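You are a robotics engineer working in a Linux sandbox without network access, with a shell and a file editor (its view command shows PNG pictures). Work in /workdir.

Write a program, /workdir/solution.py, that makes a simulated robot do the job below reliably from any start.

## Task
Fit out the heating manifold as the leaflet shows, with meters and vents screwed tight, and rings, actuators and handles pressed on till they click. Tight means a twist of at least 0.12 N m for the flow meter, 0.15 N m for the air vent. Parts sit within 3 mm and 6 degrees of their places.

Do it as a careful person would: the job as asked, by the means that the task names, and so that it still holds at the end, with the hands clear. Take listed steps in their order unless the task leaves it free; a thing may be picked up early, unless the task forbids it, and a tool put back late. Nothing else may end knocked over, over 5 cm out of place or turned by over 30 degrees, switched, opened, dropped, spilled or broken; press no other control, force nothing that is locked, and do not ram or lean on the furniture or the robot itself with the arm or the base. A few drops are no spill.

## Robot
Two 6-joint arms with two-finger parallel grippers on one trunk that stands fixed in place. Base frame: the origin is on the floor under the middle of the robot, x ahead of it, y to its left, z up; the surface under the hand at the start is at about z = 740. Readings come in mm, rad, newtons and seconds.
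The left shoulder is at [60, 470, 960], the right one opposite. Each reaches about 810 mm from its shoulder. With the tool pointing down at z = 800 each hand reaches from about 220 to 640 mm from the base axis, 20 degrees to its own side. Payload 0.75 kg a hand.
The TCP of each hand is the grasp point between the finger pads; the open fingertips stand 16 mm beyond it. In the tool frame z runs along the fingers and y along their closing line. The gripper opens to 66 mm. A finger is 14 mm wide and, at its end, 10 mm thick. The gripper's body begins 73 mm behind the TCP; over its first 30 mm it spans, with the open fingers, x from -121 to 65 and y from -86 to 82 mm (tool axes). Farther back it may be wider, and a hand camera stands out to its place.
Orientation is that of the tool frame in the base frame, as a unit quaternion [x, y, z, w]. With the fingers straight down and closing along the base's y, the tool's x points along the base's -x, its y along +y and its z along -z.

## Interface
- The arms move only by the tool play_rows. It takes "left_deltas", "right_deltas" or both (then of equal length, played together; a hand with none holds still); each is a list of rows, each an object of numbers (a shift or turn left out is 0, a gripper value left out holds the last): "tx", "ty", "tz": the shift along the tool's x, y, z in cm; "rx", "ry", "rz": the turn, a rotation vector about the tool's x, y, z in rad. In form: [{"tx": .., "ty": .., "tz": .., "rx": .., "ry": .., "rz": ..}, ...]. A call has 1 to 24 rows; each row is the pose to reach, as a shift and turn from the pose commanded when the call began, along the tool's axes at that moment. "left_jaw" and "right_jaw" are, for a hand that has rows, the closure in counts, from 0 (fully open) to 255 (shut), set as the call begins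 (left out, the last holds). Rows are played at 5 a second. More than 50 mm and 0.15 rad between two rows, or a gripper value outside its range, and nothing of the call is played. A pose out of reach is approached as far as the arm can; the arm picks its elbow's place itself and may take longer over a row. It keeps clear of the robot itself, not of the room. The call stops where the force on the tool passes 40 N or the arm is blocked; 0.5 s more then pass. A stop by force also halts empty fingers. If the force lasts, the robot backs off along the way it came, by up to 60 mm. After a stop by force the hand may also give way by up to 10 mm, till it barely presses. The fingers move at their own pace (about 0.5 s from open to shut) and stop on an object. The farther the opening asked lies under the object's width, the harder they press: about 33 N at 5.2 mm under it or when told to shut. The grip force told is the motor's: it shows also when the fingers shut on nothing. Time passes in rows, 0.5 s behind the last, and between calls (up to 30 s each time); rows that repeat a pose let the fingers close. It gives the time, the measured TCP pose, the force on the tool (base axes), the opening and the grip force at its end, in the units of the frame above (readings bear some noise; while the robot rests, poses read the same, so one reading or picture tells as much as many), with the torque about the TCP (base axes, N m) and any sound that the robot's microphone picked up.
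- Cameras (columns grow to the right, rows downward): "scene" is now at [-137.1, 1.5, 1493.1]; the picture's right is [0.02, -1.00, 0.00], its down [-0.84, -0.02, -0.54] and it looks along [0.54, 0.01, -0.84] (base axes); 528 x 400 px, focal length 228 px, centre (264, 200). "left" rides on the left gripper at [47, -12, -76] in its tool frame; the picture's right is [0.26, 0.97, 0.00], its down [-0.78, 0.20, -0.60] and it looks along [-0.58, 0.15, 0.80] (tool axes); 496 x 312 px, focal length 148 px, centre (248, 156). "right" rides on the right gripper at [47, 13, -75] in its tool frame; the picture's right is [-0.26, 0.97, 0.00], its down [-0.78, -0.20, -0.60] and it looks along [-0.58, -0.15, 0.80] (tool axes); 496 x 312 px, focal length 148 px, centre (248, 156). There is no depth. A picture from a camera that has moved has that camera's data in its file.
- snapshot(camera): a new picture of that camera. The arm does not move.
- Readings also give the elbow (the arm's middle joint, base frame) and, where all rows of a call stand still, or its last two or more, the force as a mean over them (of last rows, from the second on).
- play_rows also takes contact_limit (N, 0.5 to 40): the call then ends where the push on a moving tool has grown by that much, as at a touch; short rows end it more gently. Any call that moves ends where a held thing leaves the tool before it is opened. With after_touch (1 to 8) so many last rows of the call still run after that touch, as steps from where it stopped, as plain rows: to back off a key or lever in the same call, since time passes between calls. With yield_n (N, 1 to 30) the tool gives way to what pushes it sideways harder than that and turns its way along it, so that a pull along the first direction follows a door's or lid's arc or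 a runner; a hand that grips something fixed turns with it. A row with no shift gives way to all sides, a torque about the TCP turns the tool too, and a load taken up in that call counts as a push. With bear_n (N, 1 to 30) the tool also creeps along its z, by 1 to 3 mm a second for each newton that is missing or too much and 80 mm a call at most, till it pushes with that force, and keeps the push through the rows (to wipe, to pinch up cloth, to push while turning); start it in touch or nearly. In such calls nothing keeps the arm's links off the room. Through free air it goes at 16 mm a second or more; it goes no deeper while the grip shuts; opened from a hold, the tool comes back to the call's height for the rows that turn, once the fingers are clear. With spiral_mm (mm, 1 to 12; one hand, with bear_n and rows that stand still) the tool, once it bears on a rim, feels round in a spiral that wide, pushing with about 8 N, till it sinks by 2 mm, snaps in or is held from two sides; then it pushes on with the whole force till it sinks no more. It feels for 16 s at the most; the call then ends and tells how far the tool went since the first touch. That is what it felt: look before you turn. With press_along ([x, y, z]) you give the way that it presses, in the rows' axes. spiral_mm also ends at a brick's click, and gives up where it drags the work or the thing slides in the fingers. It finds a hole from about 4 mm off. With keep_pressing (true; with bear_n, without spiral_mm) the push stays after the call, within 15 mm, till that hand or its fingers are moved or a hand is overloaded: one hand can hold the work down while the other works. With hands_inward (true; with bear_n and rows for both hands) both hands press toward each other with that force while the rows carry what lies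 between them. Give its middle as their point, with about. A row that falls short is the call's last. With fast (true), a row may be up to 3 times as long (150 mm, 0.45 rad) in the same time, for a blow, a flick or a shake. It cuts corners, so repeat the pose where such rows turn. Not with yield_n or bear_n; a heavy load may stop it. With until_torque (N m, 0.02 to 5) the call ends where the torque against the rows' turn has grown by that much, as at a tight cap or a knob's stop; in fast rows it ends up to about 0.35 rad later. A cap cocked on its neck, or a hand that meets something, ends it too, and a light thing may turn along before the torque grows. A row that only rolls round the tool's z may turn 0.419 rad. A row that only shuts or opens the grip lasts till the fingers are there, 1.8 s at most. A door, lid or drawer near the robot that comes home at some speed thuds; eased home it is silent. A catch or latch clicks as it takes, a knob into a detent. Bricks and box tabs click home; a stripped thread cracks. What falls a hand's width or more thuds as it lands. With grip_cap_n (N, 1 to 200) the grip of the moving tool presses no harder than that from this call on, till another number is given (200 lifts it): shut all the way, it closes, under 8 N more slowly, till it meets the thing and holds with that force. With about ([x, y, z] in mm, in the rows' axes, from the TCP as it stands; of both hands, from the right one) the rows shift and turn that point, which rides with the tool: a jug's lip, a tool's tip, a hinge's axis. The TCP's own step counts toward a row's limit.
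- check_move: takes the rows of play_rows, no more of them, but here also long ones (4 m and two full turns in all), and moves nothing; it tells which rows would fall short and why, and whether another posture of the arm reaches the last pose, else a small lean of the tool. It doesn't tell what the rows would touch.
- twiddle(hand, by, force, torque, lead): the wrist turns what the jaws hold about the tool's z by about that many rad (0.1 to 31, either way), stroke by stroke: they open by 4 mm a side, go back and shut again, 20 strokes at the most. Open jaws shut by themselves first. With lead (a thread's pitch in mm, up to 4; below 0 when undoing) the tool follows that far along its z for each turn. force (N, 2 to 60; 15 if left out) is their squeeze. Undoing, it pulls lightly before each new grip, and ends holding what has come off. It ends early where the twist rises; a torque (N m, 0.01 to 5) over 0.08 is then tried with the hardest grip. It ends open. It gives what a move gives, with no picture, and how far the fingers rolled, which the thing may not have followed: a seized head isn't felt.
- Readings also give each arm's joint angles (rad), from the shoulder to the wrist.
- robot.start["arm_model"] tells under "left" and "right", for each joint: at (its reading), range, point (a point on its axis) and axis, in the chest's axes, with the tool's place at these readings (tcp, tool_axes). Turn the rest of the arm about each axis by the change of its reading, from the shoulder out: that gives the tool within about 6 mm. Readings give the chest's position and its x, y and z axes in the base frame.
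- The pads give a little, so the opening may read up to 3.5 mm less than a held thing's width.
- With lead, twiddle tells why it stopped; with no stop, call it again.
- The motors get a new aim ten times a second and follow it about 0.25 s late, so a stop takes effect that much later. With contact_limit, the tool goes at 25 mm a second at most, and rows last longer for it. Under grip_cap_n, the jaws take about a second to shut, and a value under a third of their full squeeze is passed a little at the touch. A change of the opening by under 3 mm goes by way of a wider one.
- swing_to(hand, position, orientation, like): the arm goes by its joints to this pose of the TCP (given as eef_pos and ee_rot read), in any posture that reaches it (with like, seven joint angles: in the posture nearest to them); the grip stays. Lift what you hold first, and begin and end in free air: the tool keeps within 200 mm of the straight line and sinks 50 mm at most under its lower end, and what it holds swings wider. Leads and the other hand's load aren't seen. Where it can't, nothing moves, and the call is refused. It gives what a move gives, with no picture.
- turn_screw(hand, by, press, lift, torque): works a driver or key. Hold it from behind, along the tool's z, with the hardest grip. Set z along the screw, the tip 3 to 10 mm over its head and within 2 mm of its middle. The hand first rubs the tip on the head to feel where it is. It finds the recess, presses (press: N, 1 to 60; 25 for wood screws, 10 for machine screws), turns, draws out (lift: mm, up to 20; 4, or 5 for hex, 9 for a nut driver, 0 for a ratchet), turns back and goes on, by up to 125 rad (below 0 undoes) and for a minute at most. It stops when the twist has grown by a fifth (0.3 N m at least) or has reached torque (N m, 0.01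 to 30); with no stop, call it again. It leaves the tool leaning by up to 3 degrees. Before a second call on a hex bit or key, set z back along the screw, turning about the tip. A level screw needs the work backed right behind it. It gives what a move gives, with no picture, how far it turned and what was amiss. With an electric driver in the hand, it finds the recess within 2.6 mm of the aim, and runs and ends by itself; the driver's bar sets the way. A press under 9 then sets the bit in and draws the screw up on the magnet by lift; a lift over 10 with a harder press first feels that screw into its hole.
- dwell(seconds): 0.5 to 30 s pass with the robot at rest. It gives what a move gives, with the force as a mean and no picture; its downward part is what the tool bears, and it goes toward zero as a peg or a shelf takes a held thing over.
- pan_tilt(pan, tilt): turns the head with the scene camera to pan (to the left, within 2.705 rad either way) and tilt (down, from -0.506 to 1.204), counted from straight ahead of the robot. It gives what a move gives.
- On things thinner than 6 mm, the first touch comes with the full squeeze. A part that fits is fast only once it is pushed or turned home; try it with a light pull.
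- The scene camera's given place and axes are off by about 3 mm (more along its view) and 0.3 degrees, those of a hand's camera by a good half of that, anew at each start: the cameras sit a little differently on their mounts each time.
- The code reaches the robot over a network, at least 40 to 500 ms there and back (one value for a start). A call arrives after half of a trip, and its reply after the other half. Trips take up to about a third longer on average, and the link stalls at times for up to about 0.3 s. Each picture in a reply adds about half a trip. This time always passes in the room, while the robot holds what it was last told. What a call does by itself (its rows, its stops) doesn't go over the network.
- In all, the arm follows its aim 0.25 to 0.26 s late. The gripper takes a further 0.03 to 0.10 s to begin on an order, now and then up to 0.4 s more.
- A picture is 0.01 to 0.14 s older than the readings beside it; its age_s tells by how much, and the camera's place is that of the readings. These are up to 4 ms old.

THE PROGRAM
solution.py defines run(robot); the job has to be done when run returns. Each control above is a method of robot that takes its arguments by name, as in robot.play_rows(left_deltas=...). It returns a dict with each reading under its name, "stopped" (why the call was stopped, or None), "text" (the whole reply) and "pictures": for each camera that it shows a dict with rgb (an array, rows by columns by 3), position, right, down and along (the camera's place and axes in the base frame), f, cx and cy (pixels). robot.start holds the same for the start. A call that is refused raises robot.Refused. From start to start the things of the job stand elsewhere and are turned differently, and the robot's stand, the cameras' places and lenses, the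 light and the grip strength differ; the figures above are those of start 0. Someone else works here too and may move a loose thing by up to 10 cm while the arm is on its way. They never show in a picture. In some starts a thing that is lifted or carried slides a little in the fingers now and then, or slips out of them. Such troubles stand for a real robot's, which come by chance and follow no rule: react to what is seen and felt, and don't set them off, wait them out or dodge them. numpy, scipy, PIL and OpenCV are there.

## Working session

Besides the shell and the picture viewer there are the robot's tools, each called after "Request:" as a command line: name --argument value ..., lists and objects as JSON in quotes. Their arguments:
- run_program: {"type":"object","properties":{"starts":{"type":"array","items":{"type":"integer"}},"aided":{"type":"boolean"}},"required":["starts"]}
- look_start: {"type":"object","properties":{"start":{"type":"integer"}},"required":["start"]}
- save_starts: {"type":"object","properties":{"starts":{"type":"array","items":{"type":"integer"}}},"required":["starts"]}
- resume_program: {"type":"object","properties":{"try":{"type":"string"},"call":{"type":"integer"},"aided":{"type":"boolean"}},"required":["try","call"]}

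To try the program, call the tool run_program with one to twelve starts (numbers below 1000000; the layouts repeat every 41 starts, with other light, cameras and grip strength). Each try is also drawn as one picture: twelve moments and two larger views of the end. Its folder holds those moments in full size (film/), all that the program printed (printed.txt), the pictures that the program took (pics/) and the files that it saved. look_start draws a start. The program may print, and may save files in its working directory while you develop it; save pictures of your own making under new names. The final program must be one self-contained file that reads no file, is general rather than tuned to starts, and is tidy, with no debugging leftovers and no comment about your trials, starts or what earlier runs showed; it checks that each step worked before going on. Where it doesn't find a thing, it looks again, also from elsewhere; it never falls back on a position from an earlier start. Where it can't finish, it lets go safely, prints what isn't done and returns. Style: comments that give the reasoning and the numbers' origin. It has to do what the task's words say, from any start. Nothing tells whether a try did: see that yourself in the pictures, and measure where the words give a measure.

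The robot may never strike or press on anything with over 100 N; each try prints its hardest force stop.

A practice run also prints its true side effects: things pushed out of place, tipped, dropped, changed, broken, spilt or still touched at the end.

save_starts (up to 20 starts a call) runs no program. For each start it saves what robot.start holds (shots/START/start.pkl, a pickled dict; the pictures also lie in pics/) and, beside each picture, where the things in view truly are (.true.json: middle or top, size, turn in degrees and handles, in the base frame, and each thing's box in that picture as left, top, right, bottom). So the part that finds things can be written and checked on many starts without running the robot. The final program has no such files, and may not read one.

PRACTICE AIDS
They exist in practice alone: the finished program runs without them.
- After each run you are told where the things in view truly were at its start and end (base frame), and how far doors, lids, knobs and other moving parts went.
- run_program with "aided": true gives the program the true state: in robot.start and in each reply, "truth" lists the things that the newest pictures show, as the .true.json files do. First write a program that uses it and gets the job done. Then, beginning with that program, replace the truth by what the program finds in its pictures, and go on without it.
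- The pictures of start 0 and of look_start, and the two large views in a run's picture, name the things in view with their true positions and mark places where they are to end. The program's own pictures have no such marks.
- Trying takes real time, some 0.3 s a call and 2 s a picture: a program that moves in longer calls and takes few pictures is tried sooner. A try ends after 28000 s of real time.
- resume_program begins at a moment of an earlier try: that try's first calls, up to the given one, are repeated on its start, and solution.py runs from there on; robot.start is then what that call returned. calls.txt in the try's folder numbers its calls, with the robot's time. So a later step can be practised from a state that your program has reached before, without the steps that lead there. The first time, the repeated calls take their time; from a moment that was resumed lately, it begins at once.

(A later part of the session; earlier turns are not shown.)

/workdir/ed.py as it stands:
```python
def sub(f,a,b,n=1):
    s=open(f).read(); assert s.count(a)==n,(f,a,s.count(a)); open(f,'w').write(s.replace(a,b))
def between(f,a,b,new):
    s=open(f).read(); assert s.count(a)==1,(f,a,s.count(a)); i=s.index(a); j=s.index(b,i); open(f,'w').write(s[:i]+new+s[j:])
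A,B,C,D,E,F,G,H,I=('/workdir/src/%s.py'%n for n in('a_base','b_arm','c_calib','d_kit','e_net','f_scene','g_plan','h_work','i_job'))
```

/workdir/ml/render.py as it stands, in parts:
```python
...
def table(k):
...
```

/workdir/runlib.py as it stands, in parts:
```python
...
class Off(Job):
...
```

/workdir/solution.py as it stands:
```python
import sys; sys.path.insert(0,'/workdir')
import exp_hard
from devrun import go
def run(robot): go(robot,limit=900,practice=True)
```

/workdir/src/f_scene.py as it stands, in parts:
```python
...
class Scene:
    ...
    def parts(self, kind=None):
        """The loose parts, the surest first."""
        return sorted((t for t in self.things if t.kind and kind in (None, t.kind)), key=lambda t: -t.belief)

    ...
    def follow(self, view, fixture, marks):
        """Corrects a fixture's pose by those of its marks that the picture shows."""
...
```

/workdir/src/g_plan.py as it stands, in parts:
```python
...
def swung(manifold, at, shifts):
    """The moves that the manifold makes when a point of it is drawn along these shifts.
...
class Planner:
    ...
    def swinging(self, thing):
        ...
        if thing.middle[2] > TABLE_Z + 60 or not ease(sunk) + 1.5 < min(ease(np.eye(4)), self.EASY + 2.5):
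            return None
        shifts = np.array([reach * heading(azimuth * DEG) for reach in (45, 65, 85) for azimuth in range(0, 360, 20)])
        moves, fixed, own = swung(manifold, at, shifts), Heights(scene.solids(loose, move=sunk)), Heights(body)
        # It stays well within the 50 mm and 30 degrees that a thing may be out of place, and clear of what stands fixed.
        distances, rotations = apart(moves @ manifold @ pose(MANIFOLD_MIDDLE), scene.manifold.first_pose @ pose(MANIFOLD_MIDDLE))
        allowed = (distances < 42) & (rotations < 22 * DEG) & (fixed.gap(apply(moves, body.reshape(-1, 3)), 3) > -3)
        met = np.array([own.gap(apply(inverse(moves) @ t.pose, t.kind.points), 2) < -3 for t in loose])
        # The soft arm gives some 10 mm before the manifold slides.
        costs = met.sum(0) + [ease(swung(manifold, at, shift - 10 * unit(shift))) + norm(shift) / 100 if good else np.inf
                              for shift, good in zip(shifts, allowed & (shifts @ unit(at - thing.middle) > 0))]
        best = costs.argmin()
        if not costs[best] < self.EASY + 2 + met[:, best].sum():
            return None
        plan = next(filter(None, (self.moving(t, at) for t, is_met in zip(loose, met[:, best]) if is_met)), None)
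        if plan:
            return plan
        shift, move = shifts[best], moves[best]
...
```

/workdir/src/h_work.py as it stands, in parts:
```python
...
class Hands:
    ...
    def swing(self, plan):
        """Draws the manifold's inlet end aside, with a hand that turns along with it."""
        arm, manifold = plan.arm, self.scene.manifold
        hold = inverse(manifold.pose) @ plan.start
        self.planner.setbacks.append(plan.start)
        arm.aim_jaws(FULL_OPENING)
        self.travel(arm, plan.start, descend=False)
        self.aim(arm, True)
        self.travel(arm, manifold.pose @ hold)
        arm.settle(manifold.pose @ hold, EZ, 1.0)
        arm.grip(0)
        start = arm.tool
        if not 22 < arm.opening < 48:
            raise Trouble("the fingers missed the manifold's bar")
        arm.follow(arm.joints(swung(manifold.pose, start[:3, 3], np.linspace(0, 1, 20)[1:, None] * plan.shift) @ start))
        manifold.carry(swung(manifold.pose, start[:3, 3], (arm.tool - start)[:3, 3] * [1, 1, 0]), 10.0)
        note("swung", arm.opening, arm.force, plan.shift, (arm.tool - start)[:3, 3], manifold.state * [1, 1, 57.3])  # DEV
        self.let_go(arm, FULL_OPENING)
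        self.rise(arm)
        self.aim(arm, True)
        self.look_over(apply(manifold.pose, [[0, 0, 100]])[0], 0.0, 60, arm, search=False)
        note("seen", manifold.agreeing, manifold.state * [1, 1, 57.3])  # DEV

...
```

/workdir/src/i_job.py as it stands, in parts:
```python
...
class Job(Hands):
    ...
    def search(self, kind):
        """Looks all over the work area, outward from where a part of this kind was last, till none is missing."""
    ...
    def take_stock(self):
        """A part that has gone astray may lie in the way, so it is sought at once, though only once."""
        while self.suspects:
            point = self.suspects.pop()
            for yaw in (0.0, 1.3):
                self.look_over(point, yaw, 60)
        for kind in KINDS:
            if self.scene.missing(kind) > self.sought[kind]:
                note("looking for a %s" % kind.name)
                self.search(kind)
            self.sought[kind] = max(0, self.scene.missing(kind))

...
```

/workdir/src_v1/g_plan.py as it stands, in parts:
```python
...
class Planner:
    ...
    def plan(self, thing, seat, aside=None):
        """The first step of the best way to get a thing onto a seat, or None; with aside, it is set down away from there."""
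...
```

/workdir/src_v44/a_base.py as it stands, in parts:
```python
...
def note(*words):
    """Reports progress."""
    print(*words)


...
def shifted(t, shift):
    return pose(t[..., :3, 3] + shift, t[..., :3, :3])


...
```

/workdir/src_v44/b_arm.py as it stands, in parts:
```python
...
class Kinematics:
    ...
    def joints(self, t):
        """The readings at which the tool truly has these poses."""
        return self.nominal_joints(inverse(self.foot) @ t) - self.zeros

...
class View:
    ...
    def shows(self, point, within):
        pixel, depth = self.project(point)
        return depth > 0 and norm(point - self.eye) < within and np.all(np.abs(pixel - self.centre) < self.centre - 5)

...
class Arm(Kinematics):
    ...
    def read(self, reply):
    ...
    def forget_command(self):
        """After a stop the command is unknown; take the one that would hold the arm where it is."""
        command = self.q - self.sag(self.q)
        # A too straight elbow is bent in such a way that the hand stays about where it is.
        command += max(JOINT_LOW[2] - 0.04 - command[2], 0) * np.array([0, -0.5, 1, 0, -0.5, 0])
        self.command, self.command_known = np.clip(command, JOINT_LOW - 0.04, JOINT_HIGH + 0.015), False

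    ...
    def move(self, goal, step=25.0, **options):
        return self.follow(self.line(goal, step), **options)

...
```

```bash
cd /workdir; for r in 390 402; do echo == $r; cut -c1-200 runs/044_start$r/log.txt | sed -n 3,60p; done
```

```text
== 390
[74 p32 t128 c17] wedged []
[74 p32 t128 c17] looking for a blue handle
[215 p88 t442 c27] no blue handle could be got at
[297 p118 t623 c31] no blue handle could be got at
[383 p147 t831 c37] no blue handle could be got at
[452 p176 t973 c42] no blue handle could be got at
[454 p177 t974 c42] no blue handle is to be seen, from any of four sides
[455 p177 t977 c42] END real 719 s; not done: ['flow meter on the red bar at 50', 'flow meter on the red bar at 0']
== 402
[74 p32 t150 c18] wedged []
[74 p32 t150 c19] valve insert on the blue bar at -50: the right arm goes for the valve insert at [ 586. -104.  752.]
[80 p33 t185 c19] swung 43.8 [12.   0.7 -4.6] [-65.   0.   0.] [-42.57 -14.     0.38] [ 442.41 -291.99  281.04]
[85 p35 t192 c20] seen 4 [ 440.54 -291.88  280.75]
[85 p35 t192 c20] valve insert on the blue bar at -50: the right arm goes for the valve insert at [ 586. -104.  752.]
[90 p36 t207 c20] swung 43.5 [ 6.6  8.6 -6.2] [-34.47 -28.93   0.  ] [-31.37 -24.11   0.77] [ 433.81 -300.98  290.26]
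[95 p38 t216 c20] seen 8 [ 431.   -301.25  289.33]
[95 p38 t216 c22] valve insert on the blue bar at -50: the right arm goes for the valve insert at [ 586. -104.  752.]
[112 p40 t247 c22] the valve insert slipped out
[115 p41 t250 c22] looking for a valve insert
[124 p45 t266 c24] valve insert on the blue bar at -50: the right arm goes for the valve insert at [ 487. -168.  751.]
[142 p48 t306 c25]    release w 21.9 slid [ 0.2 -0.2] 8.3 true-est [-2.2 -2.6 -0.4] tilt 90 81
[144 p48 t310 c25] valve insert on the blue bar at -50: the left arm goes for the valve insert at [368.  50. 766.]
[148 p49 t323 c26] the valve insert isn't where it was
[150 p50 t325 c26] valve insert on the blue bar at -50: the left arm goes for the valve insert at [376.  39. 765.]
[172 p53 t371 c27]    release w 21.4 slid [-0.  0.] 0.5 true-est [-2.  -1.3  0.1] tilt 0 0
[174 p53 t374 c27] valve insert on the blue bar at -50: the right arm goes for the valve insert at [368.  14. 770.]
[193 p56 t416 c28]    aim  marks 2 [ 431.45 -301.2   289.37] w 22.0 slid [0.3 0.1] 0.4 true-est [-2.1 -2.1 -0.2] tilt 0 1
[195 p57 t418 c28]    aim  marks 2 [ 431.47 -301.14  289.47] w 22.0 slid [ 0.4 -0.2] 0.2 true-est [-1.8 -1.4 -0.1] tilt 0 0
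[202 p57 t429 c28]    over left 16.6 F [-2. -2. -1.] w 22.0 slid [ 0.4 -0.2] 0.2 true-est [-2.  -1.6 -0.6] tilt 0 0
[203 p57 t431 c28]    stage 8 left 6.3 F [1. 0. 0.] w 22.0 slid [ 0.4 -0.2] 0.2 true-est [-2.1 -1.8 -0.3] tilt 0 0
[204 p57 t433 c28]    stage 0 left -0.2 F [-1.  0.  4.] w 22.0 slid [ 0.4 -0.2] 0.2 true-est [-2.2 -1.7  0.2] tilt 0 0
[204 p57 t433 c28]    release w 22.0 slid [ 0.4 -0.2] 0.2 true-est [-2.2 -1.7  0.2] tilt 0 0
[208 p58 t440 c28]    inspect seen 1.00 out 0.6 sd 1.5 off 0.4 tilt 2 [-2.2 -2.2  0. ] 0
[208 p58 t440 c28] DONE valve insert on the blue bar at -50 [-2.2 -2.2  0. ] 0
[209 p58 t444 c28] END real 383 s; not done: ['flow meter on the red bar at 50', 'flow meter on the red bar at 0']
```

```bash
cd /workdir; sed -n 2p runs/044_start390/log.txt | cut -c1-420; sed -n 2p runs/043_start390/log.txt | cut -c1-420; python - <<'EOF'
from runlib import *
import f_scene
for n in ('043_start390','044_start390'):
    J=Off(n,74)
    for t in J.scene.parts(BLUE_HANDLE): print(n,t.middle.round(1),t.axis.round(2),t.wing.round(2),t.belief,len(t.sightings))
EOF
sed -n 76,112p runs/044_start402/calls.log | cut -c1-190
```

```text
[74 p32 t128 c17] board [501.63 138.82  -0.01] manifold [ 497.37 -298.17    4.7 ] edge 302.5 parts [3, 3, 4, 4, 2, 2, 2, 1, 2] weak [(np.int64(16), [672.0, 155.0, 740.0], np.float64(1.9)), (np.int64(3), [656.0, 194.0, 782.0], np.float64(1.0)), (np.int64(2), [497.0, 198.0, 810.0], np.float64(0.2))] corner [([665.0, -272.0, 740.0], [0.94, 0.15, 0.3]), ([672.0, 155.0, 740.0], [-0.06, -0.92, 0.38])]
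[74 p32 t128 c19] board [501.71 138.74  -0.01] manifold [ 497.48 -298.29    4.7 ] edge 302.5 parts [3, 3, 3, 4, 3, 2, 1, 1, 2] weak [(np.int64(3), [462.0, 470.0, 797.0], np.float64(0.5)), (np.int64(4), [540.0, 81.0, 803.0], np.float64(0.4))] corner [([673.0, 154.0, 740.0], [-0.01, -0.95, 0.32]), ([658.0, -263.0, 740.0], [-0.29, -0.95, 0.08])]
043_start390 [618.1 -54.3 750.7] [0. 0. 1.] [-0.88 -0.47  0.  ] 4.0 12
044_start390 [618.1 -54.1 750.8] [0. 0. 1.] [-0.89 -0.46 -0.  ] 4.0 12
044_start390 [607.7 -61.7 765.8] [0. 0. 1.] [-0.86 -0.47  0.2 ] 2.342527480708901 3
76 174.9 play_rows {'right_deltas': 9, 'right_jaw': 0} 66.0 66.2 [327.0, 500.1, 1061.1] [404.0, -125.1, 857.4] [-0.7, 0.3, 1.0] [1.9, 2.3, -0.9] 
77 None snapshot {'camera': 'right'}
78 177.8 play_rows {'right_deltas': 8, 'right_jaw': 0} 66.0 66.2 [326.9, 499.9, 1061.2] [404.5, -125.0, 806.7] [0.1, 0.7, 0.8] [-0.5, -0.8, 0.6] 
79 179.6 play_rows {'right_deltas': 1, 'right_jaw': 255} 66.0 43.8 [326.9, 499.9, 1061.2] [404.6, -125.3, 806.5] [1.4, 0.3, 0.8] [-0.7, -0.1, 1.7] 
80 184.6 play_rows {'right_deltas': 21, 'right_jaw': 255} 66.0 43.8 [326.8, 499.9, 1061.2] [362.0, -139.2, 806.9] [-0.8, 0.4, 0.0] [12.0, 0.7, -4.6] 
81 185.8 play_rows {'right_deltas': 1, 'right_jaw': 0} 66.0 65.9 [326.8, 499.9, 1061.2] [348.5, -130.7, 807.1] [0.4, -0.1, -0.3] [6.0, 2.1, -2.8] 
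82 187.7 play_rows {'right_deltas': 5, 'right_jaw': 0} 66.0 65.5 [326.8, 499.9, 1061.2] [348.6, -131.5, 858.1] [-0.6, -0.3, -0.3] [-0.3, 0.0, -2.0] 
83 None snapshot {'camera': 'right'}
84 192.4 play_rows {'right_deltas': 17, 'right_jaw': 0} 66.0 65.5 [326.8, 499.9, 1061.2] [384.0, -321.2, 931.4] [0.1, -0.4, 0.1] [3.3, 2.2, 0.1] 
85 None snapshot {'camera': 'right'}
86 197.7 play_rows {'right_deltas': 17, 'right_jaw': 0} 66.0 65.5 [326.8, 499.9, 1061.3] [360.5, -139.3, 856.3] [0.7, -0.3, 0.2] [-1.5, -2.7, 0.2] 
87 None snapshot {'camera': 'right'}
88 200.6 play_rows {'right_deltas': 8, 'right_jaw': 0} 66.0 65.5 [326.8, 499.9, 1061.3] [361.0, -138.9, 807.2] [-0.5, 0.2, 0.6] [1.5, -0.8, 1.5] 
89 202.3 play_rows {'right_deltas': 1, 'right_jaw': 255} 66.0 43.5 [326.8, 499.9, 1061.3] [360.9, -139.0, 807.0] [-0.5, 0.3, -0.4] [-0.6, -1.6, 3.4] 
90 207.3 play_rows {'right_deltas': 21, 'right_jaw': 255} 66.0 43.5 [326.8, 499.9, 1061.3] [329.5, -162.9, 807.6] [0.1, 0.3, 0.2] [6.6, 8.6, -6.2] 
91 209.4 play_rows {'right_deltas': 1, 'right_jaw': 0} 66.0 65.6 [326.8, 499.9, 1061.3] [329.6, -163.1, 807.6] [-0.3, 0.5, -0.4] [-1.1, -1.5, 0.9] 
92 211.2 play_rows {'right_deltas': 5, 'right_jaw': 0} 66.0 65.6 [326.8, 499.9, 1061.3] [329.7, -164.0, 857.9] [0.0, -0.5, 1.0] [-0.1, -0.3, -1.7] 
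93 None snapshot {'camera': 'right'}
94 216.3 play_rows {'right_deltas': 19, 'right_jaw': 0} 66.0 65.6 [326.8, 500.0, 1061.3] [376.0, -329.4, 930.8] [0.7, 0.0, -0.5] [1.8, 1.5, -0.3] 
95 None snapshot {'camera': 'right'}
96 223.1 play_rows {'right_deltas': 20, 'right_jaw': 0} 66.0 65.6 [326.8, 500.0, 1061.3] [570.6, -124.1, 871.9] [0.3, 0.8, 0.9] [0.4, -0.2, 1.3] 
97 None snapshot {'camera': 'right'}
98 226.4 play_rows {'right_deltas': 9, 'right_jaw': 0} 66.0 65.6 [326.8, 500.0, 1061.3] [583.2, -106.1, 795.0] [0.4, -0.2, 0.0] [-0.3, 0.2, 1.2] 
99 None snapshot {'camera': 'right'}
100 228.4 play_rows {'right_deltas': 3, 'right_jaw': 113} 66.0 36.8 [326.8, 500.0, 1061.3] [581.6, -106.8, 791.5] [-0.6, -0.5, 0.0] [-5.3, -3.7, 1.1] 
101 229.8 play_rows {'right_deltas': 3, 'right_jaw': 113} 66.0 36.8 [326.8, 500.0, 1061.3] [582.3, -105.1, 792.3] [0.1, 0.2, -0.8] [-2.3, -2.8, 0.8] 
102 231.2 play_rows {'right_deltas': 3, 'right_jaw': 113} 66.0 36.8 [326.8, 500.0, 1061.4] [581.9, -104.6, 792.5] [0.5, 0.1, -0.4] [-2.1, -0.5, -1.1] 
103 232.6 play_rows {'right_deltas': 3, 'right_jaw': 113} 66.0 36.8 [326.8, 500.0, 1061.4] [581.6, -104.1, 792.5] [0.1, -0.5, 0.3] [-3.5, -0.5, -0.4] 
104 234.0 play_rows {'right_deltas': 3, 'right_jaw': 113} 66.0 36.8 [326.8, 500.0, 1061.4] [582.5, -104.8, 792.5] [0.6, -0.5, 0.7] [-2.5, -1.5, 0.6] 
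105 235.5 play_rows {'right_deltas': 3, 'right_jaw': 113} 66.0 36.8 [326.8, 500.0, 1061.4] [583.2, -106.8, 793.0] [-0.1, -0.2, 0.2] [-5.5, -2.9, 0.0] 
106 236.9 play_rows {'right_deltas': 3, 'right_jaw': 113} 66.0 36.8 [326.8, 500.0, 1061.4] [584.6, -103.1, 793.5] [0.1, 0.8, 0.0] [-2.0, -2.2, 1.0] 
107 238.3 play_rows {'right_deltas': 3, 'right_jaw': 113} 66.0 36.8 [326.8, 500.0, 1061.4] [581.7, -106.5, 792.0] [-0.3, -0.4, 0.6] [3.0, 1.5, -1.6] 
108 240.3 play_rows {'right_deltas': 6, 'right_jaw': 113} 66.0 36.8 [326.8, 500.0, 1061.4] [581.6, -105.9, 763.2] [-0.7, 0.6, -0.2] [-4.8, -3.1, 0.5] 
109 241.7 play_rows {'right_deltas': 3, 'right_jaw': 113} 66.0 36.8 [326.8, 500.0, 1061.4] [583.7, -104.5, 762.7] [-0.8, 0.0, 0.6] [0.4, 0.2, 0.4] 
110 242.9 play_rows {'right_deltas': 1, 'right_jaw': 255} 66.0 21.6 [326.8, 500.0, 1061.4] [583.2, -104.7, 762.3] [0.0, 0.0, -0.8] [-3.6, -2.5, 1.1] 
111 244.8 play_rows {'right_deltas': 5, 'right_jaw': 255} 66.0 21.6 [326.8, 500.0, 1061.4] [582.0, -106.4, 783.3] [0.4, 0.1, -0.9] [0.7, -0.8, -2.4] 
112 247.4 play_rows {'right_deltas': 7, 'right_jaw': 255} 66.0 0.1 [326.8, 500.0, 1061.4] [581.1, -107.0, 861.8] [0.6, -0.1, 0.4] [-2.6, -2.2, -1.4] stopped in row 7 (right hand): the held t
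```

```bash
cd /workdir; cat > x1.py <<'EOF'
from ed import *
sub(H,'''        arm.follow(arm.joints(swung(manifold.pose, start[:3, 3], np.linspace(0, 1, 20)[1:, None] * plan.shift) @ start))
''','''        path = swung(manifold.pose, start[:3, 3], np.linspace(0, 1, 20)[1:, None] * plan.shift) @ start
        if not arm.follow(arm.joints(path)):
            # Under some 12 N the soft arm falls up to 25 mm short, so it is sent on by as much.
            arm.move(shifted(path[-1], np.clip((path[-1] - arm.tool)[:3, 3] * [1, 1, 0], -20, 20)), 5)
        arm.forget_command()      # the arm slackens before the fingers open
''')
sub(G,"        # The soft arm gives some 10 mm before the manifold slides.\n","        # It has to serve even if it comes out 10 mm short.\n")
sub(I,'''note("looking for a %s" % kind.name)''','''note("looking for a missing %s" % kind.name)''')
s=open(A).read()
open(A,'w').write('''"""Fits out the heating manifold as its leaflet shows.

The arms are soft and their readings are some degrees off, so each arm first calibrates itself from
its own camera's pictures of the table. Two small nets (their weights end this file) find the parts
and the manifold's ports in those pictures. Then the seats are filled in the leaflet's order: meters,
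rings, inserts, actuators, vents, thermometers, handles, caps. For each, a planner picks an arm and a
grasp, with stops on the table where a part has to be turned over or handed to the other arm.
Every step is checked, by the fingers' opening, a click, the wrist's torque or a picture. One that
fails raises Trouble; the job then frees the hands, looks again and plans anew.
"""
'''+s)
EOF
python x1.py; python mk.py final.py; python - <<'EOF'
import re,ast
L=open('/workdir/final.py').read().split('\n'); ast.parse('\n'.join(L))
for i,l in enumerate(L):
    if len(l)==130 and ' ' not in l: continue
    if re.search(r'(#|""").*\b(trial|trials|run|runs|earlier|layout|layouts|starts|tried|tuned|test|tests|debug|practice|TODO|truth)\b',l) or re.search(r'\b(open\(|pickle|trace\(|print\()',l): print(i,l[:170])
print(max(len(l) for l in L), sum(len(l)>140 for l in L))
EOF
cat src/j_weights.py | cut -c1-170; python -m pyflakes final.py 2>&1 | head
```

```text
589753 bytes 6021 lines
32     print(*words)
606 # The manifold's frame lies on the table under the middle ports. x runs along the bars, away from
874         self.sightings = sorted(self.sightings, key=lambda s: -np.trace(s.axis_weight))[:11] + [sighting]
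888             return sum(np.trace(s.axis_weight) ** 0.5 * np.exp(-(norm(np.cross(s.axis, candidate.axis)) / 0.35) ** 2)
897             self.wing = np.linalg.eigh(sum(np.trace(s.weight) * np.outer(s.wing, s.wing) for s in self.sightings))[1][:, 2]
1497         # Resting places are dear to rate, so each batch is only tried if the plan is still poor.
2524                 print("not done:", seat.name)
146 1
from i_job import *  # DEV

# ---------------------------------------------------------------- the nets' weights

def with_quarter_turns(weights, depth):
    """Filters over depth channels, followed by their copies turned by one, two and three quarters.

    Except for the three colours, the channels come in four such groups, too.
    """
    side = round((len(weights) / depth) ** 0.5)
    cells = weights.reshape(side, side, depth, -1)
    return np.hstack([np.roll(np.rot90(cells, k), k * (depth // 4), 2).reshape(len(weights), -1) for k in range(4)])


def unpack_nets():
    """The layers of the finder and of the refiner. A matrix is stored as its shape, a step for each column, and counts of steps."""
    data, offset = zlib.decompress(base64.b85decode("".join(NET_WEIGHTS.split()))), 0

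    def take(dtype, count):
        nonlocal offset
        values = np.frombuffer(data, dtype, count, offset)
        offset += values.nbytes
        return values

    def matrix():
        rows, columns = take("<u2", 2).tolist()
        return take("<f2", columns).astype(np.float32) * take("i1", rows * columns).reshape(rows, columns)

    finder, refiner = ([[matrix() for _ in range(count)] for count in layout] for layout in NET_LAYOUTS)
    # The finder sees a thing alike however it is turned, so only a quarter of its filters is stored.
    depth = 3
    for layer in finder[:-1]:
        weights, biases, *back = layer
        layer[:] = with_quarter_turns(weights, depth), np.tile(biases, 4), *(with_quarter_turns(b, len(b)) for b in back)
        depth = layer[-1].shape[1]
    return finder, refiner


# How many matrices each layer has.
NET_LAYOUTS = LAYOUTS_HERE
NET_WEIGHTS = """
WEIGHTS_HERE
"""
python3.13: No module named pyflakes
```

```bash
cd /workdir; cat > undef.py <<'EOF'
import sys,dis,builtins,types,re
src=open(sys.argv[1]).read(); code=compile(src,'s','exec'); g={}; exec(code,g)
def walk(c):
    yield c
    for k in c.co_consts:
        if isinstance(k,types.CodeType): yield from walk(k)
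used=set(); attrs=set(); 
for c in walk(code):
    for i in dis.get_instructions(c):
        if i.opname in('LOAD_GLOBAL','LOAD_NAME'):
            used.add(i.argval)
            if i.opname=='LOAD_GLOBAL' and i.argval not in g and not hasattr(builtins,i.argval): print('UNDEFINED',i.argval,c.co_name)
        if i.opname in('LOAD_ATTR','LOAD_METHOD','LOAD_SUPER_ATTR'): attrs.add(i.argval)
print('unused globals',[n for n in g if n not in used and not n.startswith('__')])
print('unused methods',[(n,m) for n,c in g.items() if isinstance(c,type) and c.__module__=='builtins' for m in vars(c) if not m.startswith('__') and m not in attrs and m not in used])
print('trace' , len(re.findall(r'self\.trace',src)))
EOF
python mk.py solution.py; python undef.py solution.py; rm -rf src_v45; cp -r src src_v45; df -h /workdir | tail -1
```

```text
589753 bytes 6021 lines
unused globals ['run']
unused methods []
trace 0
/dev/vda        252G  4.7G   77G   6% /
```

Request:
run_program --starts '[1026,1027,1028,1029,1030,1046,1047,1050,1051,1053,1063,1064]'

```text
start 1026: the program ran to its end; ended at 2046 s after 1171 calls; force stops 0; side effects: none; picture: runs/045_start1026/film.png
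truly, at the start (base frame, mm): valve insert middle [495.0, 397.0, 751.0], turned -160.0 degrees; valve insert middle [290.0, 72.0, 755.0], turned 28.0 degrees; valve insert middle [475.0, 125.0, 769.0], turned 180.0 degrees; dial thermometer middle [550.0, 53.0, 771.0], turned 118.0 degrees; inlet cap middle [466.0, 257.0, 764.0], turned 164.0 degrees; dial thermometer middle [545.0, 267.0, 771.0], turned 96.0 degrees; inlet cap middle [412.0, -46.0, 750.0], turned -142.0 degrees; flow meter middle [294.0, 154.0, 776.0], turned -77.0 degrees; lock ring middle [352.0, 101.0, 760.0], turned 140.0 degrees; valve actuator middle [614.0, 203.0, 766.0], turned -93.0 degrees; flow meter middle [538.0, 365.0, 776.0], turned 21.0 degrees; lock ring middle [424.0, 379.0, 746.0], turned 2.0 degrees; valve actuator middle [638.0, 308.0, 766.0], turned 69.0 degrees; flow meter middle [414.0, 255.0, 791.0], turned 69.0 degrees; lock ring middle [448.0, 42.0, 760.0], turned -170.0 degrees; valve actuator middle [349.0, 219.0, 780.0], turned 70.0 degrees
truly, at the end (base frame, mm): dial thermometer middle [501.0, -194.0, 858.0], turned 17.0 degrees; inlet cap middle [406.0, -103.0, 800.0], turned 176.0 degrees; dial thermometer middle [405.0, -193.0, 838.0], turned 162.0 degrees; inlet cap middle [502.0, -106.0, 819.0], turned -2.0 degrees; flow meter middle [499.0, -344.0, 876.0], turned -130.0 degrees; lock ring middle [499.0, -344.0, 868.0], turned 138.0 degrees; valve actuator middle [404.0, -243.0, 852.0], turned -74.0 degrees; flow meter middle [499.0, -294.0, 876.0], turned -100.0 degrees; lock ring middle [500.0, -244.0, 868.0], turned -129.0 degrees; valve actuator middle [403.0, -293.0, 852.0], turned 68.0 degrees; flow meter middle [500.0, -244.0, 876.0], turned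 50.0 degrees; lock ring middle [499.0, -294.0, 868.0], turned -111.0 degrees; valve actuator middle [403.0, -343.0, 852.0], turned 99.0 degrees; air vent middle [498.0, -394.0, 874.0], turned 151.0 degrees; red wing handle middle [502.0, -141.0, 861.0], turned -91.0 degrees; air vent middle [402.0, -393.0, 854.0], turned -93.0 degrees
oes for the flow meter at [294. 154. 776.]
flow meter on the red bar at 0: the left arm goes for the flow meter at [538. 366. 776.]
flow meter on the red bar at 0: the right arm goes for the flow meter at [344. -54. 776.]
flow meter on the red bar at -50: the left arm goes for the flow meter at [414. 255. 791.]
flow meter on the red bar at -50: the right arm goes for the flow meter at [344. -54. 776.]
lock ring on the red bar at 50: the right arm goes for the lock ring at [352. 102. 761.]
lock ring on the red bar at 0: the right arm goes for the lock ring at [448.  43. 760.]
lock ring on the red bar at -50: the left arm goes for the lock ring at [424. 379. 747.]
lock ring on the red bar at -50: the right arm goes for the lock ring at [376. 102. 760.]
valve insert on the blue bar at 50: the right arm goes for the valve insert at [290.  72. 756.]
valve insert on the blue bar at 0: the left arm goes for the valve insert at [475. 126. 770.]
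valve insert on the blue bar at 0: the right arm goes for the valve insert at [348.   6. 770.]
valve insert on the blue bar at -50: the left arm goes for the valve insert at [495. 397. 752.]
valve insert on the blue bar at -50: the right arm goes for the valve insert at [352.  42. 770.]
actuator on the blue bar at 50: the left arm goes for the actuator at [349. 220. 780.]
actuator on the blue bar at 50: the right arm goes for the actuator at [352.  46. 780.]
actuator on the blue bar at 0: the left arm goes for the actuator at [638. 309. 766.]
actuator on the blue bar at 0: the right arm goes for the actuator at [344. -54. 766.]
actuator on the blue bar at -50: the left arm goes for the actuator at [614. 204. 766.]
actuator on the blue bar at -50: the right arm goes for the actuator at [344. -54. 766.]
air vent on the red bar at 100: the right arm goes for the air vent at [297. -32. 773.]
air vent on the blue bar at 100: the right arm goes for the air vent at [552. -40. 774.]
thermometer on the red bar at -100: the right arm goes for the thermometer at [550.  54. 771.]
thermometer on the blue bar at -100: the left arm goes for the thermometer at [545. 267. 771.]
blue handle on the blue bar at -153: the left arm goes for the blue handle at [298. 322. 751.]
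red handle on the red bar at -153: the right arm goes for the red handle at [393.  31. 764.]
inlet cap on the red bar at -187: the left arm goes for the inlet cap at [412. -45. 750.]
inlet cap on the blue bar at -187: the left arm goes for the inlet cap at [466. 258. 764.]

start 1027: the program ran to its end; ended at 2741 s after 1506 calls; force stops 0; side effects: none; picture: runs/045_start1027/film.png
truly, at the start (base frame, mm): valve insert middle [296.0, 245.0, 755.0], turned -9.0 degrees; valve insert middle [631.0, 229.0, 755.0], turned 141.0 degrees; valve insert middle [391.0, 264.0, 769.0], turned 38.0 degrees; dial thermometer middle [625.0, 299.0, 757.0], turned 82.0 degrees; inlet cap middle [435.0, 342.0, 750.0], turned -97.0 degrees; dial thermometer middle [518.0, -48.0, 757.0], turned -88.0 degrees; inlet cap middle [323.0, 12.0, 764.0], turned 7.0 degrees; flow meter middle [462.0, 240.0, 790.0], turned -32.0 degrees; lock ring middle [325.0, 299.0, 760.0], turned -70.0 degrees; valve actuator middle [511.0, 362.0, 766.0], turned 171.0 degrees; flow meter middle [561.0, 304.0, 790.0], turned -152.0 degrees; lock ring middle [344.0, 184.0, 760.0], turned 85.0 degrees; valve actuator middle [439.0, -54.0, 766.0], turned 2.0 degrees; flow meter middle [573.0, -64.0, 776.0], turned -54.0 degrees; lock ring middle [572.0, 217.0, 760.0], turned -7.0 degrees; valve actuator middle [471.0, 122.0, 780.0], turned 25.0 degrees
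truly, at the end (base frame, mm): inlet cap middle [435.0, 342.0, 750.0], turned -97.0 degrees; dial thermometer middle [500.0, -197.0, 858.0], turned -109.0 degrees; inlet cap middle [323.0, 12.0, 764.0], turned 7.0 degrees; flow meter middle [499.0, -247.0, 876.0], turned -34.0 degrees; lock ring middle [499.0, -247.0, 868.0], turned -71.0 degrees; valve actuator middle [403.0, -244.0, 852.0], turned 169.0 degrees; flow meter middle [497.0, -297.0, 876.0], turned -154.0 degrees; valve actuator middle [399.0, -343.0, 852.0], turned 0.0 degrees; flow meter middle [495.0, -347.0, 876.0], turned -96.0 degrees; lock ring middle [497.0, -297.0, 868.0], turned -16.0 degrees; valve actuator middle [401.0, -293.0, 852.0], turned -76.0 degrees; air vent middle [397.0, -393.0, 854.0], turned 94.0 degrees; red wing handle middle [528.0, 218.0, 764.0], turned -103.0 degrees; air vent middle [493.0, -397.0, 874.0], turned 50.0 degrees; blue wing handle middle [304.0, 93.0, 755.0], turned -9.0 degrees; clip pack middle [412.0, 490.0, 749.0], turned -86.0 degrees
the right arm goes for the flow meter at [400.  34. 790.]
lock ring on the red bar at 50: the right arm goes for the lock ring at [339. 183. 761.]
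lock ring on the red bar at 0: the left arm goes for the lock ring at [567. 218. 760.]
the lock ring isn't where it was
lock ring on the red bar at 0: the left arm goes for the lock ring at [546. 168. 761.]
lock ring on the red bar at 0: the right arm goes for the lock ring at [400.  34. 760.]
lock ring on the red bar at -50: the left arm goes for the lock ring at [319. 298. 761.]
lock ring on the red bar at -50: the right arm goes for the lock ring at [384.  66. 760.]
valve insert on the blue bar at 50: the left arm goes for the valve insert at [385. 263. 769.]
valve insert on the blue bar at 50: the right arm goes for the valve insert at [372.   6. 770.]
valve insert on the blue bar at 0: the left arm goes for the valve insert at [291. 244. 756.]
valve insert on the blue bar at 0: the right arm goes for the valve insert at [372.   6. 770.]
valve insert on the blue bar at -50: the left arm goes for the valve insert at [626. 230. 755.]
valve insert on the blue bar at -50: the right arm goes for the valve insert at [372.   6. 770.]
actuator on the blue bar at 50: the right arm goes for the actuator at [436. -54. 766.]
actuator on the blue bar at 0: the right arm goes for the actuator at [466. 122. 780.]
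actuator on the blue bar at -50: the left arm goes for the actuator at [505. 362. 766.]
actuator on the blue bar at -50: the right arm goes for the actuator at [400.  34. 780.]
air vent on the red bar at 100: the right arm goes for the air vent at [496.  37. 788.]
air vent on the blue bar at 100: the left arm goes for the air vent at [586. 361. 773.]
air vent on the blue bar at 100: the right arm goes for the air vent at [400.  34. 788.]
thermometer on the red bar at -100: the right arm goes for the thermometer at [514. -48. 757.]
thermometer on the blue bar at -100: the left arm goes for the thermometer at [619. 300. 757.]
the thermometer on the blue bar at -100 doesn't sit in its place
looking for a missing thermometer
no thermometer could be got at
no thermometer could be got at
no thermometer could be got at
no thermometer could be got at
no thermometer is to be seen, from any of four sides
not done: thermometer on the blue bar at -100
not done: blue handle on the blue bar at -153
not done: red handle on the red bar at -153
not done: inlet cap on the red bar at -187
not done: inlet cap on the blue bar at -187

start 1028: the program ran to its end; ended at 2504 s after 1392 calls; force stops 0; side effects: none; picture: runs/045_start1028/film.png
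truly, at the start (base frame, mm): valve insert middle [275.0, 134.0, 754.0], turned -168.0 degrees; valve insert middle [304.0, 223.0, 755.0], turned 29.0 degrees; valve insert middle [301.0, 49.0, 755.0], turned -157.0 degrees; dial thermometer middle [448.0, 187.0, 771.0], turned -75.0 degrees; inlet cap middle [585.0, 335.0, 750.0], turned 75.0 degrees; dial thermometer middle [641.0, 184.0, 757.0], turned -145.0 degrees; inlet cap middle [566.0, -56.0, 750.0], turned -54.0 degrees; flow meter middle [411.0, 336.0, 776.0], turned 178.0 degrees; lock ring middle [326.0, 343.0, 746.0], turned 163.0 degrees; valve actuator middle [471.0, 339.0, 766.0], turned -138.0 degrees; flow meter middle [581.0, 16.0, 790.0], turned 98.0 degrees; lock ring middle [361.0, 183.0, 760.0], turned 151.0 degrees; valve actuator middle [377.0, 88.0, 780.0], turned -32.0 degrees; flow meter middle [303.0, -24.0, 776.0], turned -47.0 degrees; lock ring middle [448.0, -10.0, 760.0], turned -148.0 degrees; valve actuator middle [633.0, 273.0, 766.0], turned -71.0 degrees
truly, at the end (base frame, mm): dial thermometer middle [472.0, -194.0, 858.0], turned -8.0 degrees; inlet cap middle [459.0, -107.0, 819.0], turned 9.0 degrees; dial thermometer middle [378.0, -208.0, 838.0], turned -126.0 degrees; inlet cap middle [364.0, -122.0, 799.0], turned 9.0 degrees; flow meter middle [480.0, -243.0, 876.0], turned -169.0 degrees; lock ring middle [480.0, -243.0, 868.0], turned -130.0 degrees; valve actuator middle [393.0, -307.0, 852.0], turned -56.0 degrees; flow meter middle [488.0, -293.0, 876.0], turned 34.0 degrees; lock ring middle [488.0, -293.0, 868.0], turned 119.0 degrees; valve actuator middle [400.0, -357.0, 852.0], turned 16.0 degrees; flow meter middle [495.0, -342.0, 876.0], turned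 -39.0 degrees; lock ring middle [495.0, -342.0, 868.0], turned -101.0 degrees; valve actuator middle [385.0, -258.0, 852.0], turned 11.0 degrees; air vent middle [503.0, -391.0, 874.0], turned -67.0 degrees; red wing handle middle [464.0, -141.0, 861.0], turned 99.0 degrees; air vent middle [408.0, -406.0, 854.0], turned 40.0 degrees
goes for the valve insert at [303.  48. 756.]
valve insert on the blue bar at 0: the left arm goes for the valve insert at [308. 222. 755.]
valve insert on the blue bar at 0: the right arm goes for the valve insert at [356.  10. 770.]
valve insert on the blue bar at -50: the left arm goes for the valve insert at [277. 134. 755.]
valve insert on the blue bar at -50: the left arm goes for the valve insert at [380. 378. 756.]
valve insert on the blue bar at -50: the left arm goes for the valve insert at [380. 378. 752.]
valve insert on the blue bar at -50: the right arm goes for the valve insert at [356.  10. 770.]
actuator on the blue bar at 50: the right arm goes for the actuator at [379.  86. 780.]
actuator on the blue bar at 0: the left arm goes for the actuator at [476. 337. 766.]
actuator on the blue bar at 0: the right arm goes for the actuator at [356.  10. 780.]
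actuator on the blue bar at -50: the left arm goes for the actuator at [636. 269. 766.]
actuator on the blue bar at -50: the right arm goes for the actuator at [356.  10. 780.]
air vent on the red bar at 100: the left arm goes for the air vent at [360. 281. 787.]
air vent on the red bar at 100: the right arm goes for the air vent at [356.  10. 788.]
air vent on the blue bar at 100: the left arm goes for the air vent at [567. 130. 787.]
air vent on the blue bar at 100: the right arm goes for the air vent at [356.  10. 788.]
thermometer on the red bar at -100: the left arm goes for the thermometer at [451. 185. 771.]
there is no room for the hand
thermometer on the red bar at -100: the left arm goes for the thermometer at [452. 184. 771.]
thermometer on the red bar at -100: the right arm goes for the thermometer at [356.  10. 771.]
thermometer on the blue bar at -100: the left arm goes for the thermometer at [644. 180. 757.]
blue handle on the blue bar at -153: the left arm goes for the blue handle at [459. 253. 764.]
red handle on the red bar at -153: the right arm goes for the red handle at [416.  35. 764.]
inlet cap on the red bar at -187: the left arm goes for the inlet cap at [590. 331. 750.]
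inlet cap on the blue bar at -187: the right arm goes for the inlet cap at [ 405. -108.  799.]
the inlet cap isn't where it was
inlet cap on the blue bar at -187: the right arm goes for the inlet cap at [567. -60. 750.]
inlet cap on the blue bar at -187: the right arm goes for the inlet cap at [567. -60. 750.]
inlet cap on the blue bar at -187: the right arm goes for the inlet cap at [412.  86. 764.]

start 1029: the program ran to its end; ended at 2461 s after 1327 calls; force stops 0; side effects: none; picture: runs/045_start1029/film.png
truly, at the start (base frame, mm): valve insert middle [633.0, 208.0, 755.0], turned -4.0 degrees; valve insert middle [415.0, -150.0, 755.0], turned -33.0 degrees; valve insert middle [318.0, -145.0, 755.0], turned -144.0 degrees; dial thermometer middle [600.0, 97.0, 757.0], turned -62.0 degrees; inlet cap middle [538.0, -142.0, 757.0], turned -82.0 degrees; dial thermometer middle [347.0, 63.0, 771.0], turned 150.0 degrees; inlet cap middle [374.0, 245.0, 750.0], turned -170.0 degrees; flow meter middle [372.0, 160.0, 790.0], turned -66.0 degrees; lock ring middle [296.0, 0.0, 746.0], turned -160.0 degrees; valve actuator middle [526.0, 2.0, 780.0], turned -72.0 degrees; flow meter middle [470.0, 120.0, 775.0], turned 76.0 degrees; lock ring middle [298.0, 261.0, 746.0], turned 41.0 degrees; valve actuator middle [581.0, 238.0, 766.0], turned 78.0 degrees; flow meter middle [432.0, 4.0, 790.0], turned 134.0 degrees; lock ring middle [479.0, 242.0, 746.0], turned -46.0 degrees; valve actuator middle [532.0, 110.0, 780.0], turned -102.0 degrees
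truly, at the end (base frame, mm): dial thermometer middle [405.0, -293.0, 838.0], turned -172.0 degrees; inlet cap middle [501.0, -205.0, 820.0], turned 0.0 degrees; dial thermometer middle [501.0, -293.0, 858.0], turned 140.0 degrees; inlet cap middle [405.0, -205.0, 800.0], turned 180.0 degrees; flow meter middle [500.0, -393.0, 876.0], turned -20.0 degrees; lock ring middle [500.0, -443.0, 868.0], turned -110.0 degrees; valve actuator middle [404.0, -443.0, 852.0], turned -73.0 degrees; flow meter middle [500.0, -343.0, 876.0], turned 104.0 degrees; lock ring middle [500.0, -343.0, 868.0], turned 41.0 degrees; valve actuator middle [404.0, -393.0, 852.0], turned 68.0 degrees; flow meter middle [500.0, -443.0, 876.0], turned 133.0 degrees; lock ring middle [500.0, -393.0, 868.0], turned 3.0 degrees; valve actuator middle [404.0, -343.0, 852.0], turned -104.0 degrees; air vent middle [500.0, -493.0, 874.0], turned -148.0 degrees; red wing handle middle [501.0, -240.0, 861.0], turned 90.0 degrees; air vent middle [404.0, -493.0, 854.0], turned 59.0 degrees
r at [366. 156. 790.]
flow meter on the red bar at -50: the left arm goes for the flow meter at [463. 115. 775.]
flow meter on the red bar at -50: the right arm goes for the flow meter at [400.  -6. 790.]
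lock ring on the red bar at 50: the right arm goes for the lock ring at [288.  -4. 747.]
lock ring on the red bar at 0: the left arm goes for the lock ring at [473. 237. 747.]
lock ring on the red bar at 0: the right arm goes for the lock ring at [364.  -6. 760.]
lock ring on the red bar at -50: the left arm goes for the lock ring at [293. 258. 747.]
lock ring on the red bar at -50: the right arm goes for the lock ring at [364.  -6. 760.]
valve insert on the blue bar at 50: the right arm goes for the valve insert at [ 406. -155.  756.]
valve insert on the blue bar at 0: the right arm goes for the valve insert at [ 309. -149.  756.]
valve insert on the blue bar at -50: the left arm goes for the valve insert at [628. 202. 755.]
valve insert on the blue bar at -50: the right arm goes for the valve insert at [364.  -6. 770.]
actuator on the blue bar at 50: the right arm goes for the actuator at [519.  -4. 780.]
actuator on the blue bar at 0: the left arm goes for the actuator at [575. 232. 766.]
actuator on the blue bar at 0: the right arm goes for the actuator at [364.  -6. 780.]
actuator on the blue bar at -50: the left arm goes for the actuator at [539. 132. 780.]
actuator on the blue bar at -50: the right arm goes for the actuator at [364.  -6. 780.]
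air vent on the red bar at 100: the right arm goes for the air vent at [385. -75. 787.]
air vent on the blue bar at 100: the right arm goes for the air vent at [501. -74. 787.]
thermometer on the red bar at -100: the right arm goes for the thermometer at [340.  59. 771.]
thermometer on the blue bar at -100: the left arm goes for the thermometer at [593.  91. 757.]
thermometer on the blue bar at -100: the right arm goes for the thermometer at [384. -70. 771.]
blue handle on the blue bar at -153: the left arm goes for the blue handle at [298. 151. 751.]
blue handle on the blue bar at -153: the right arm goes for the blue handle at [372.  -2. 764.]
red handle on the red bar at -153: the right arm goes for the red handle at [316. -78. 764.]
inlet cap on the red bar at -187: the right arm goes for the inlet cap at [ 529. -147.  757.]
inlet cap on the blue bar at -187: the left arm goes for the inlet cap at [368. 241. 750.]
inlet cap on the blue bar at -187: the right arm goes for the inlet cap at [372.  -2. 764.]

start 1030: the program ran to its end; ended at 2904 s after 1768 calls; force stops 3, the hardest at 40 N; side effects: none; picture: runs/045_start1030/film.png
truly, at the start (base frame, mm): valve insert middle [358.0, 329.0, 755.0], turned 173.0 degrees; valve insert middle [540.0, 217.0, 769.0], turned -26.0 degrees; valve insert middle [362.0, 35.0, 769.0], turned -50.0 degrees; dial thermometer middle [526.0, 54.0, 771.0], turned -78.0 degrees; inlet cap middle [408.0, 133.0, 765.0], turned -168.0 degrees; dial thermometer middle [419.0, 227.0, 771.0], turned 43.0 degrees; inlet cap middle [295.0, -99.0, 750.0], turned 155.0 degrees; flow meter middle [303.0, 253.0, 776.0], turned -99.0 degrees; lock ring middle [464.0, 308.0, 746.0], turned 76.0 degrees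; valve actuator middle [553.0, 149.0, 780.0], turned -114.0 degrees; flow meter middle [651.0, 235.0, 776.0], turned 14.0 degrees; lock ring middle [293.0, 85.0, 746.0], turned 174.0 degrees; valve actuator middle [634.0, 134.0, 766.0], turned -141.0 degrees; flow meter middle [359.0, 195.0, 790.0], turned -142.0 degrees; lock ring middle [308.0, 319.0, 746.0], turned -56.0 degrees; valve actuator middle [611.0, 292.0, 766.0], turned 82.0 degrees
truly, at the end (base frame, mm): dial thermometer middle [501.0, -247.0, 858.0], turned -160.0 degrees; inlet cap middle [378.0, 149.0, 764.0], turned 179.0 degrees; dial thermometer middle [406.0, -244.0, 838.0], turned 21.0 degrees; inlet cap middle [504.0, -158.0, 819.0], turned 179.0 degrees; flow meter middle [498.0, -347.0, 876.0], turned -162.0 degrees; lock ring middle [498.0, -347.0, 868.0], turned 75.0 degrees; valve actuator middle [401.0, -394.0, 852.0], turned -116.0 degrees; flow meter middle [500.0, -297.0, 876.0], turned 12.0 degrees; lock ring middle [497.0, -397.0, 868.0], turned -168.0 degrees; valve actuator middle [404.0, -294.0, 852.0], turned -93.0 degrees; flow meter middle [497.0, -397.0, 876.0], turned -144.0 degrees; lock ring middle [500.0, -297.0, 868.0], turned -140.0 degrees; valve actuator middle [402.0, -344.0, 852.0], turned 80.0 degrees; air vent middle [495.0, -447.0, 874.0], turned 167.0 degrees; red wing handle middle [503.0, -194.0, 861.0], turned -92.0 degrees; air vent middle [399.0, -444.0, 854.0], turned -117.0 degrees
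rm goes for the inlet cap at [401. 149. 764.]
the inlet cap slipped out
looking for a missing inlet cap
inlet cap on the blue bar at -187: the left arm goes for the inlet cap at [398. 150. 764.]
the inlet cap slipped out
looking for a missing inlet cap
inlet cap on the blue bar at -187: the left arm goes for the inlet cap at [396. 152. 764.]
the inlet cap slipped out
looking for a missing inlet cap
inlet cap on the blue bar at -187: the left arm goes for the inlet cap at [396. 153. 764.]
the inlet cap slipped out
looking for a missing inlet cap
inlet cap on the blue bar at -187: the left arm goes for the inlet cap at [394. 153. 764.]
the inlet cap slipped out
looking for a missing inlet cap
inlet cap on the blue bar at -187: the left arm goes for the inlet cap at [391. 152. 764.]
the inlet cap slipped out
looking for a missing inlet cap
inlet cap on the blue bar at -187: the left arm goes for the inlet cap at [390. 150. 764.]
the inlet cap slipped out
looking for a missing inlet cap
inlet cap on the blue bar at -187: the left arm goes for the inlet cap at [389. 150. 764.]
the inlet cap slipped out
looking for a missing inlet cap
inlet cap on the blue bar at -187: the left arm goes for the inlet cap at [388. 151. 764.]
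the inlet cap slipped out
looking for a missing inlet cap
inlet cap on the blue bar at -187: the left arm goes for the inlet cap at [387. 150. 764.]
the inlet cap slipped out
looking for a missing inlet cap
inlet cap on the blue bar at -187: the left arm goes for the inlet cap at [386. 150. 764.]
the inlet cap slipped out
looking for a missing inlet cap
inlet cap on the blue bar at -187: the left arm goes for the inlet cap at [384. 151. 764.]
the inlet cap slipped out
looking for a missing inlet cap
inlet cap on the blue bar at -187: the left arm goes for the inlet cap at [380. 150. 764.]
the inlet cap slipped out
looking for a missing inlet cap
inlet cap on the blue bar at -187: the left arm goes for the inlet cap at [378. 155. 764.]
the inlet cap slipped out
looking for a missing inlet cap
inlet cap on the blue bar at -187: the left arm goes for the inlet cap at [378. 155. 764.]
the inlet cap slipped out
looking for a missing inlet cap
inlet cap on the blue bar at -187: the left arm goes for the inlet cap at [377. 155. 764.]
the inlet cap slipped out
looking for a missing inlet cap
inlet cap on the blue bar at -187: the left arm goes for the inlet cap at [376. 155. 764.]
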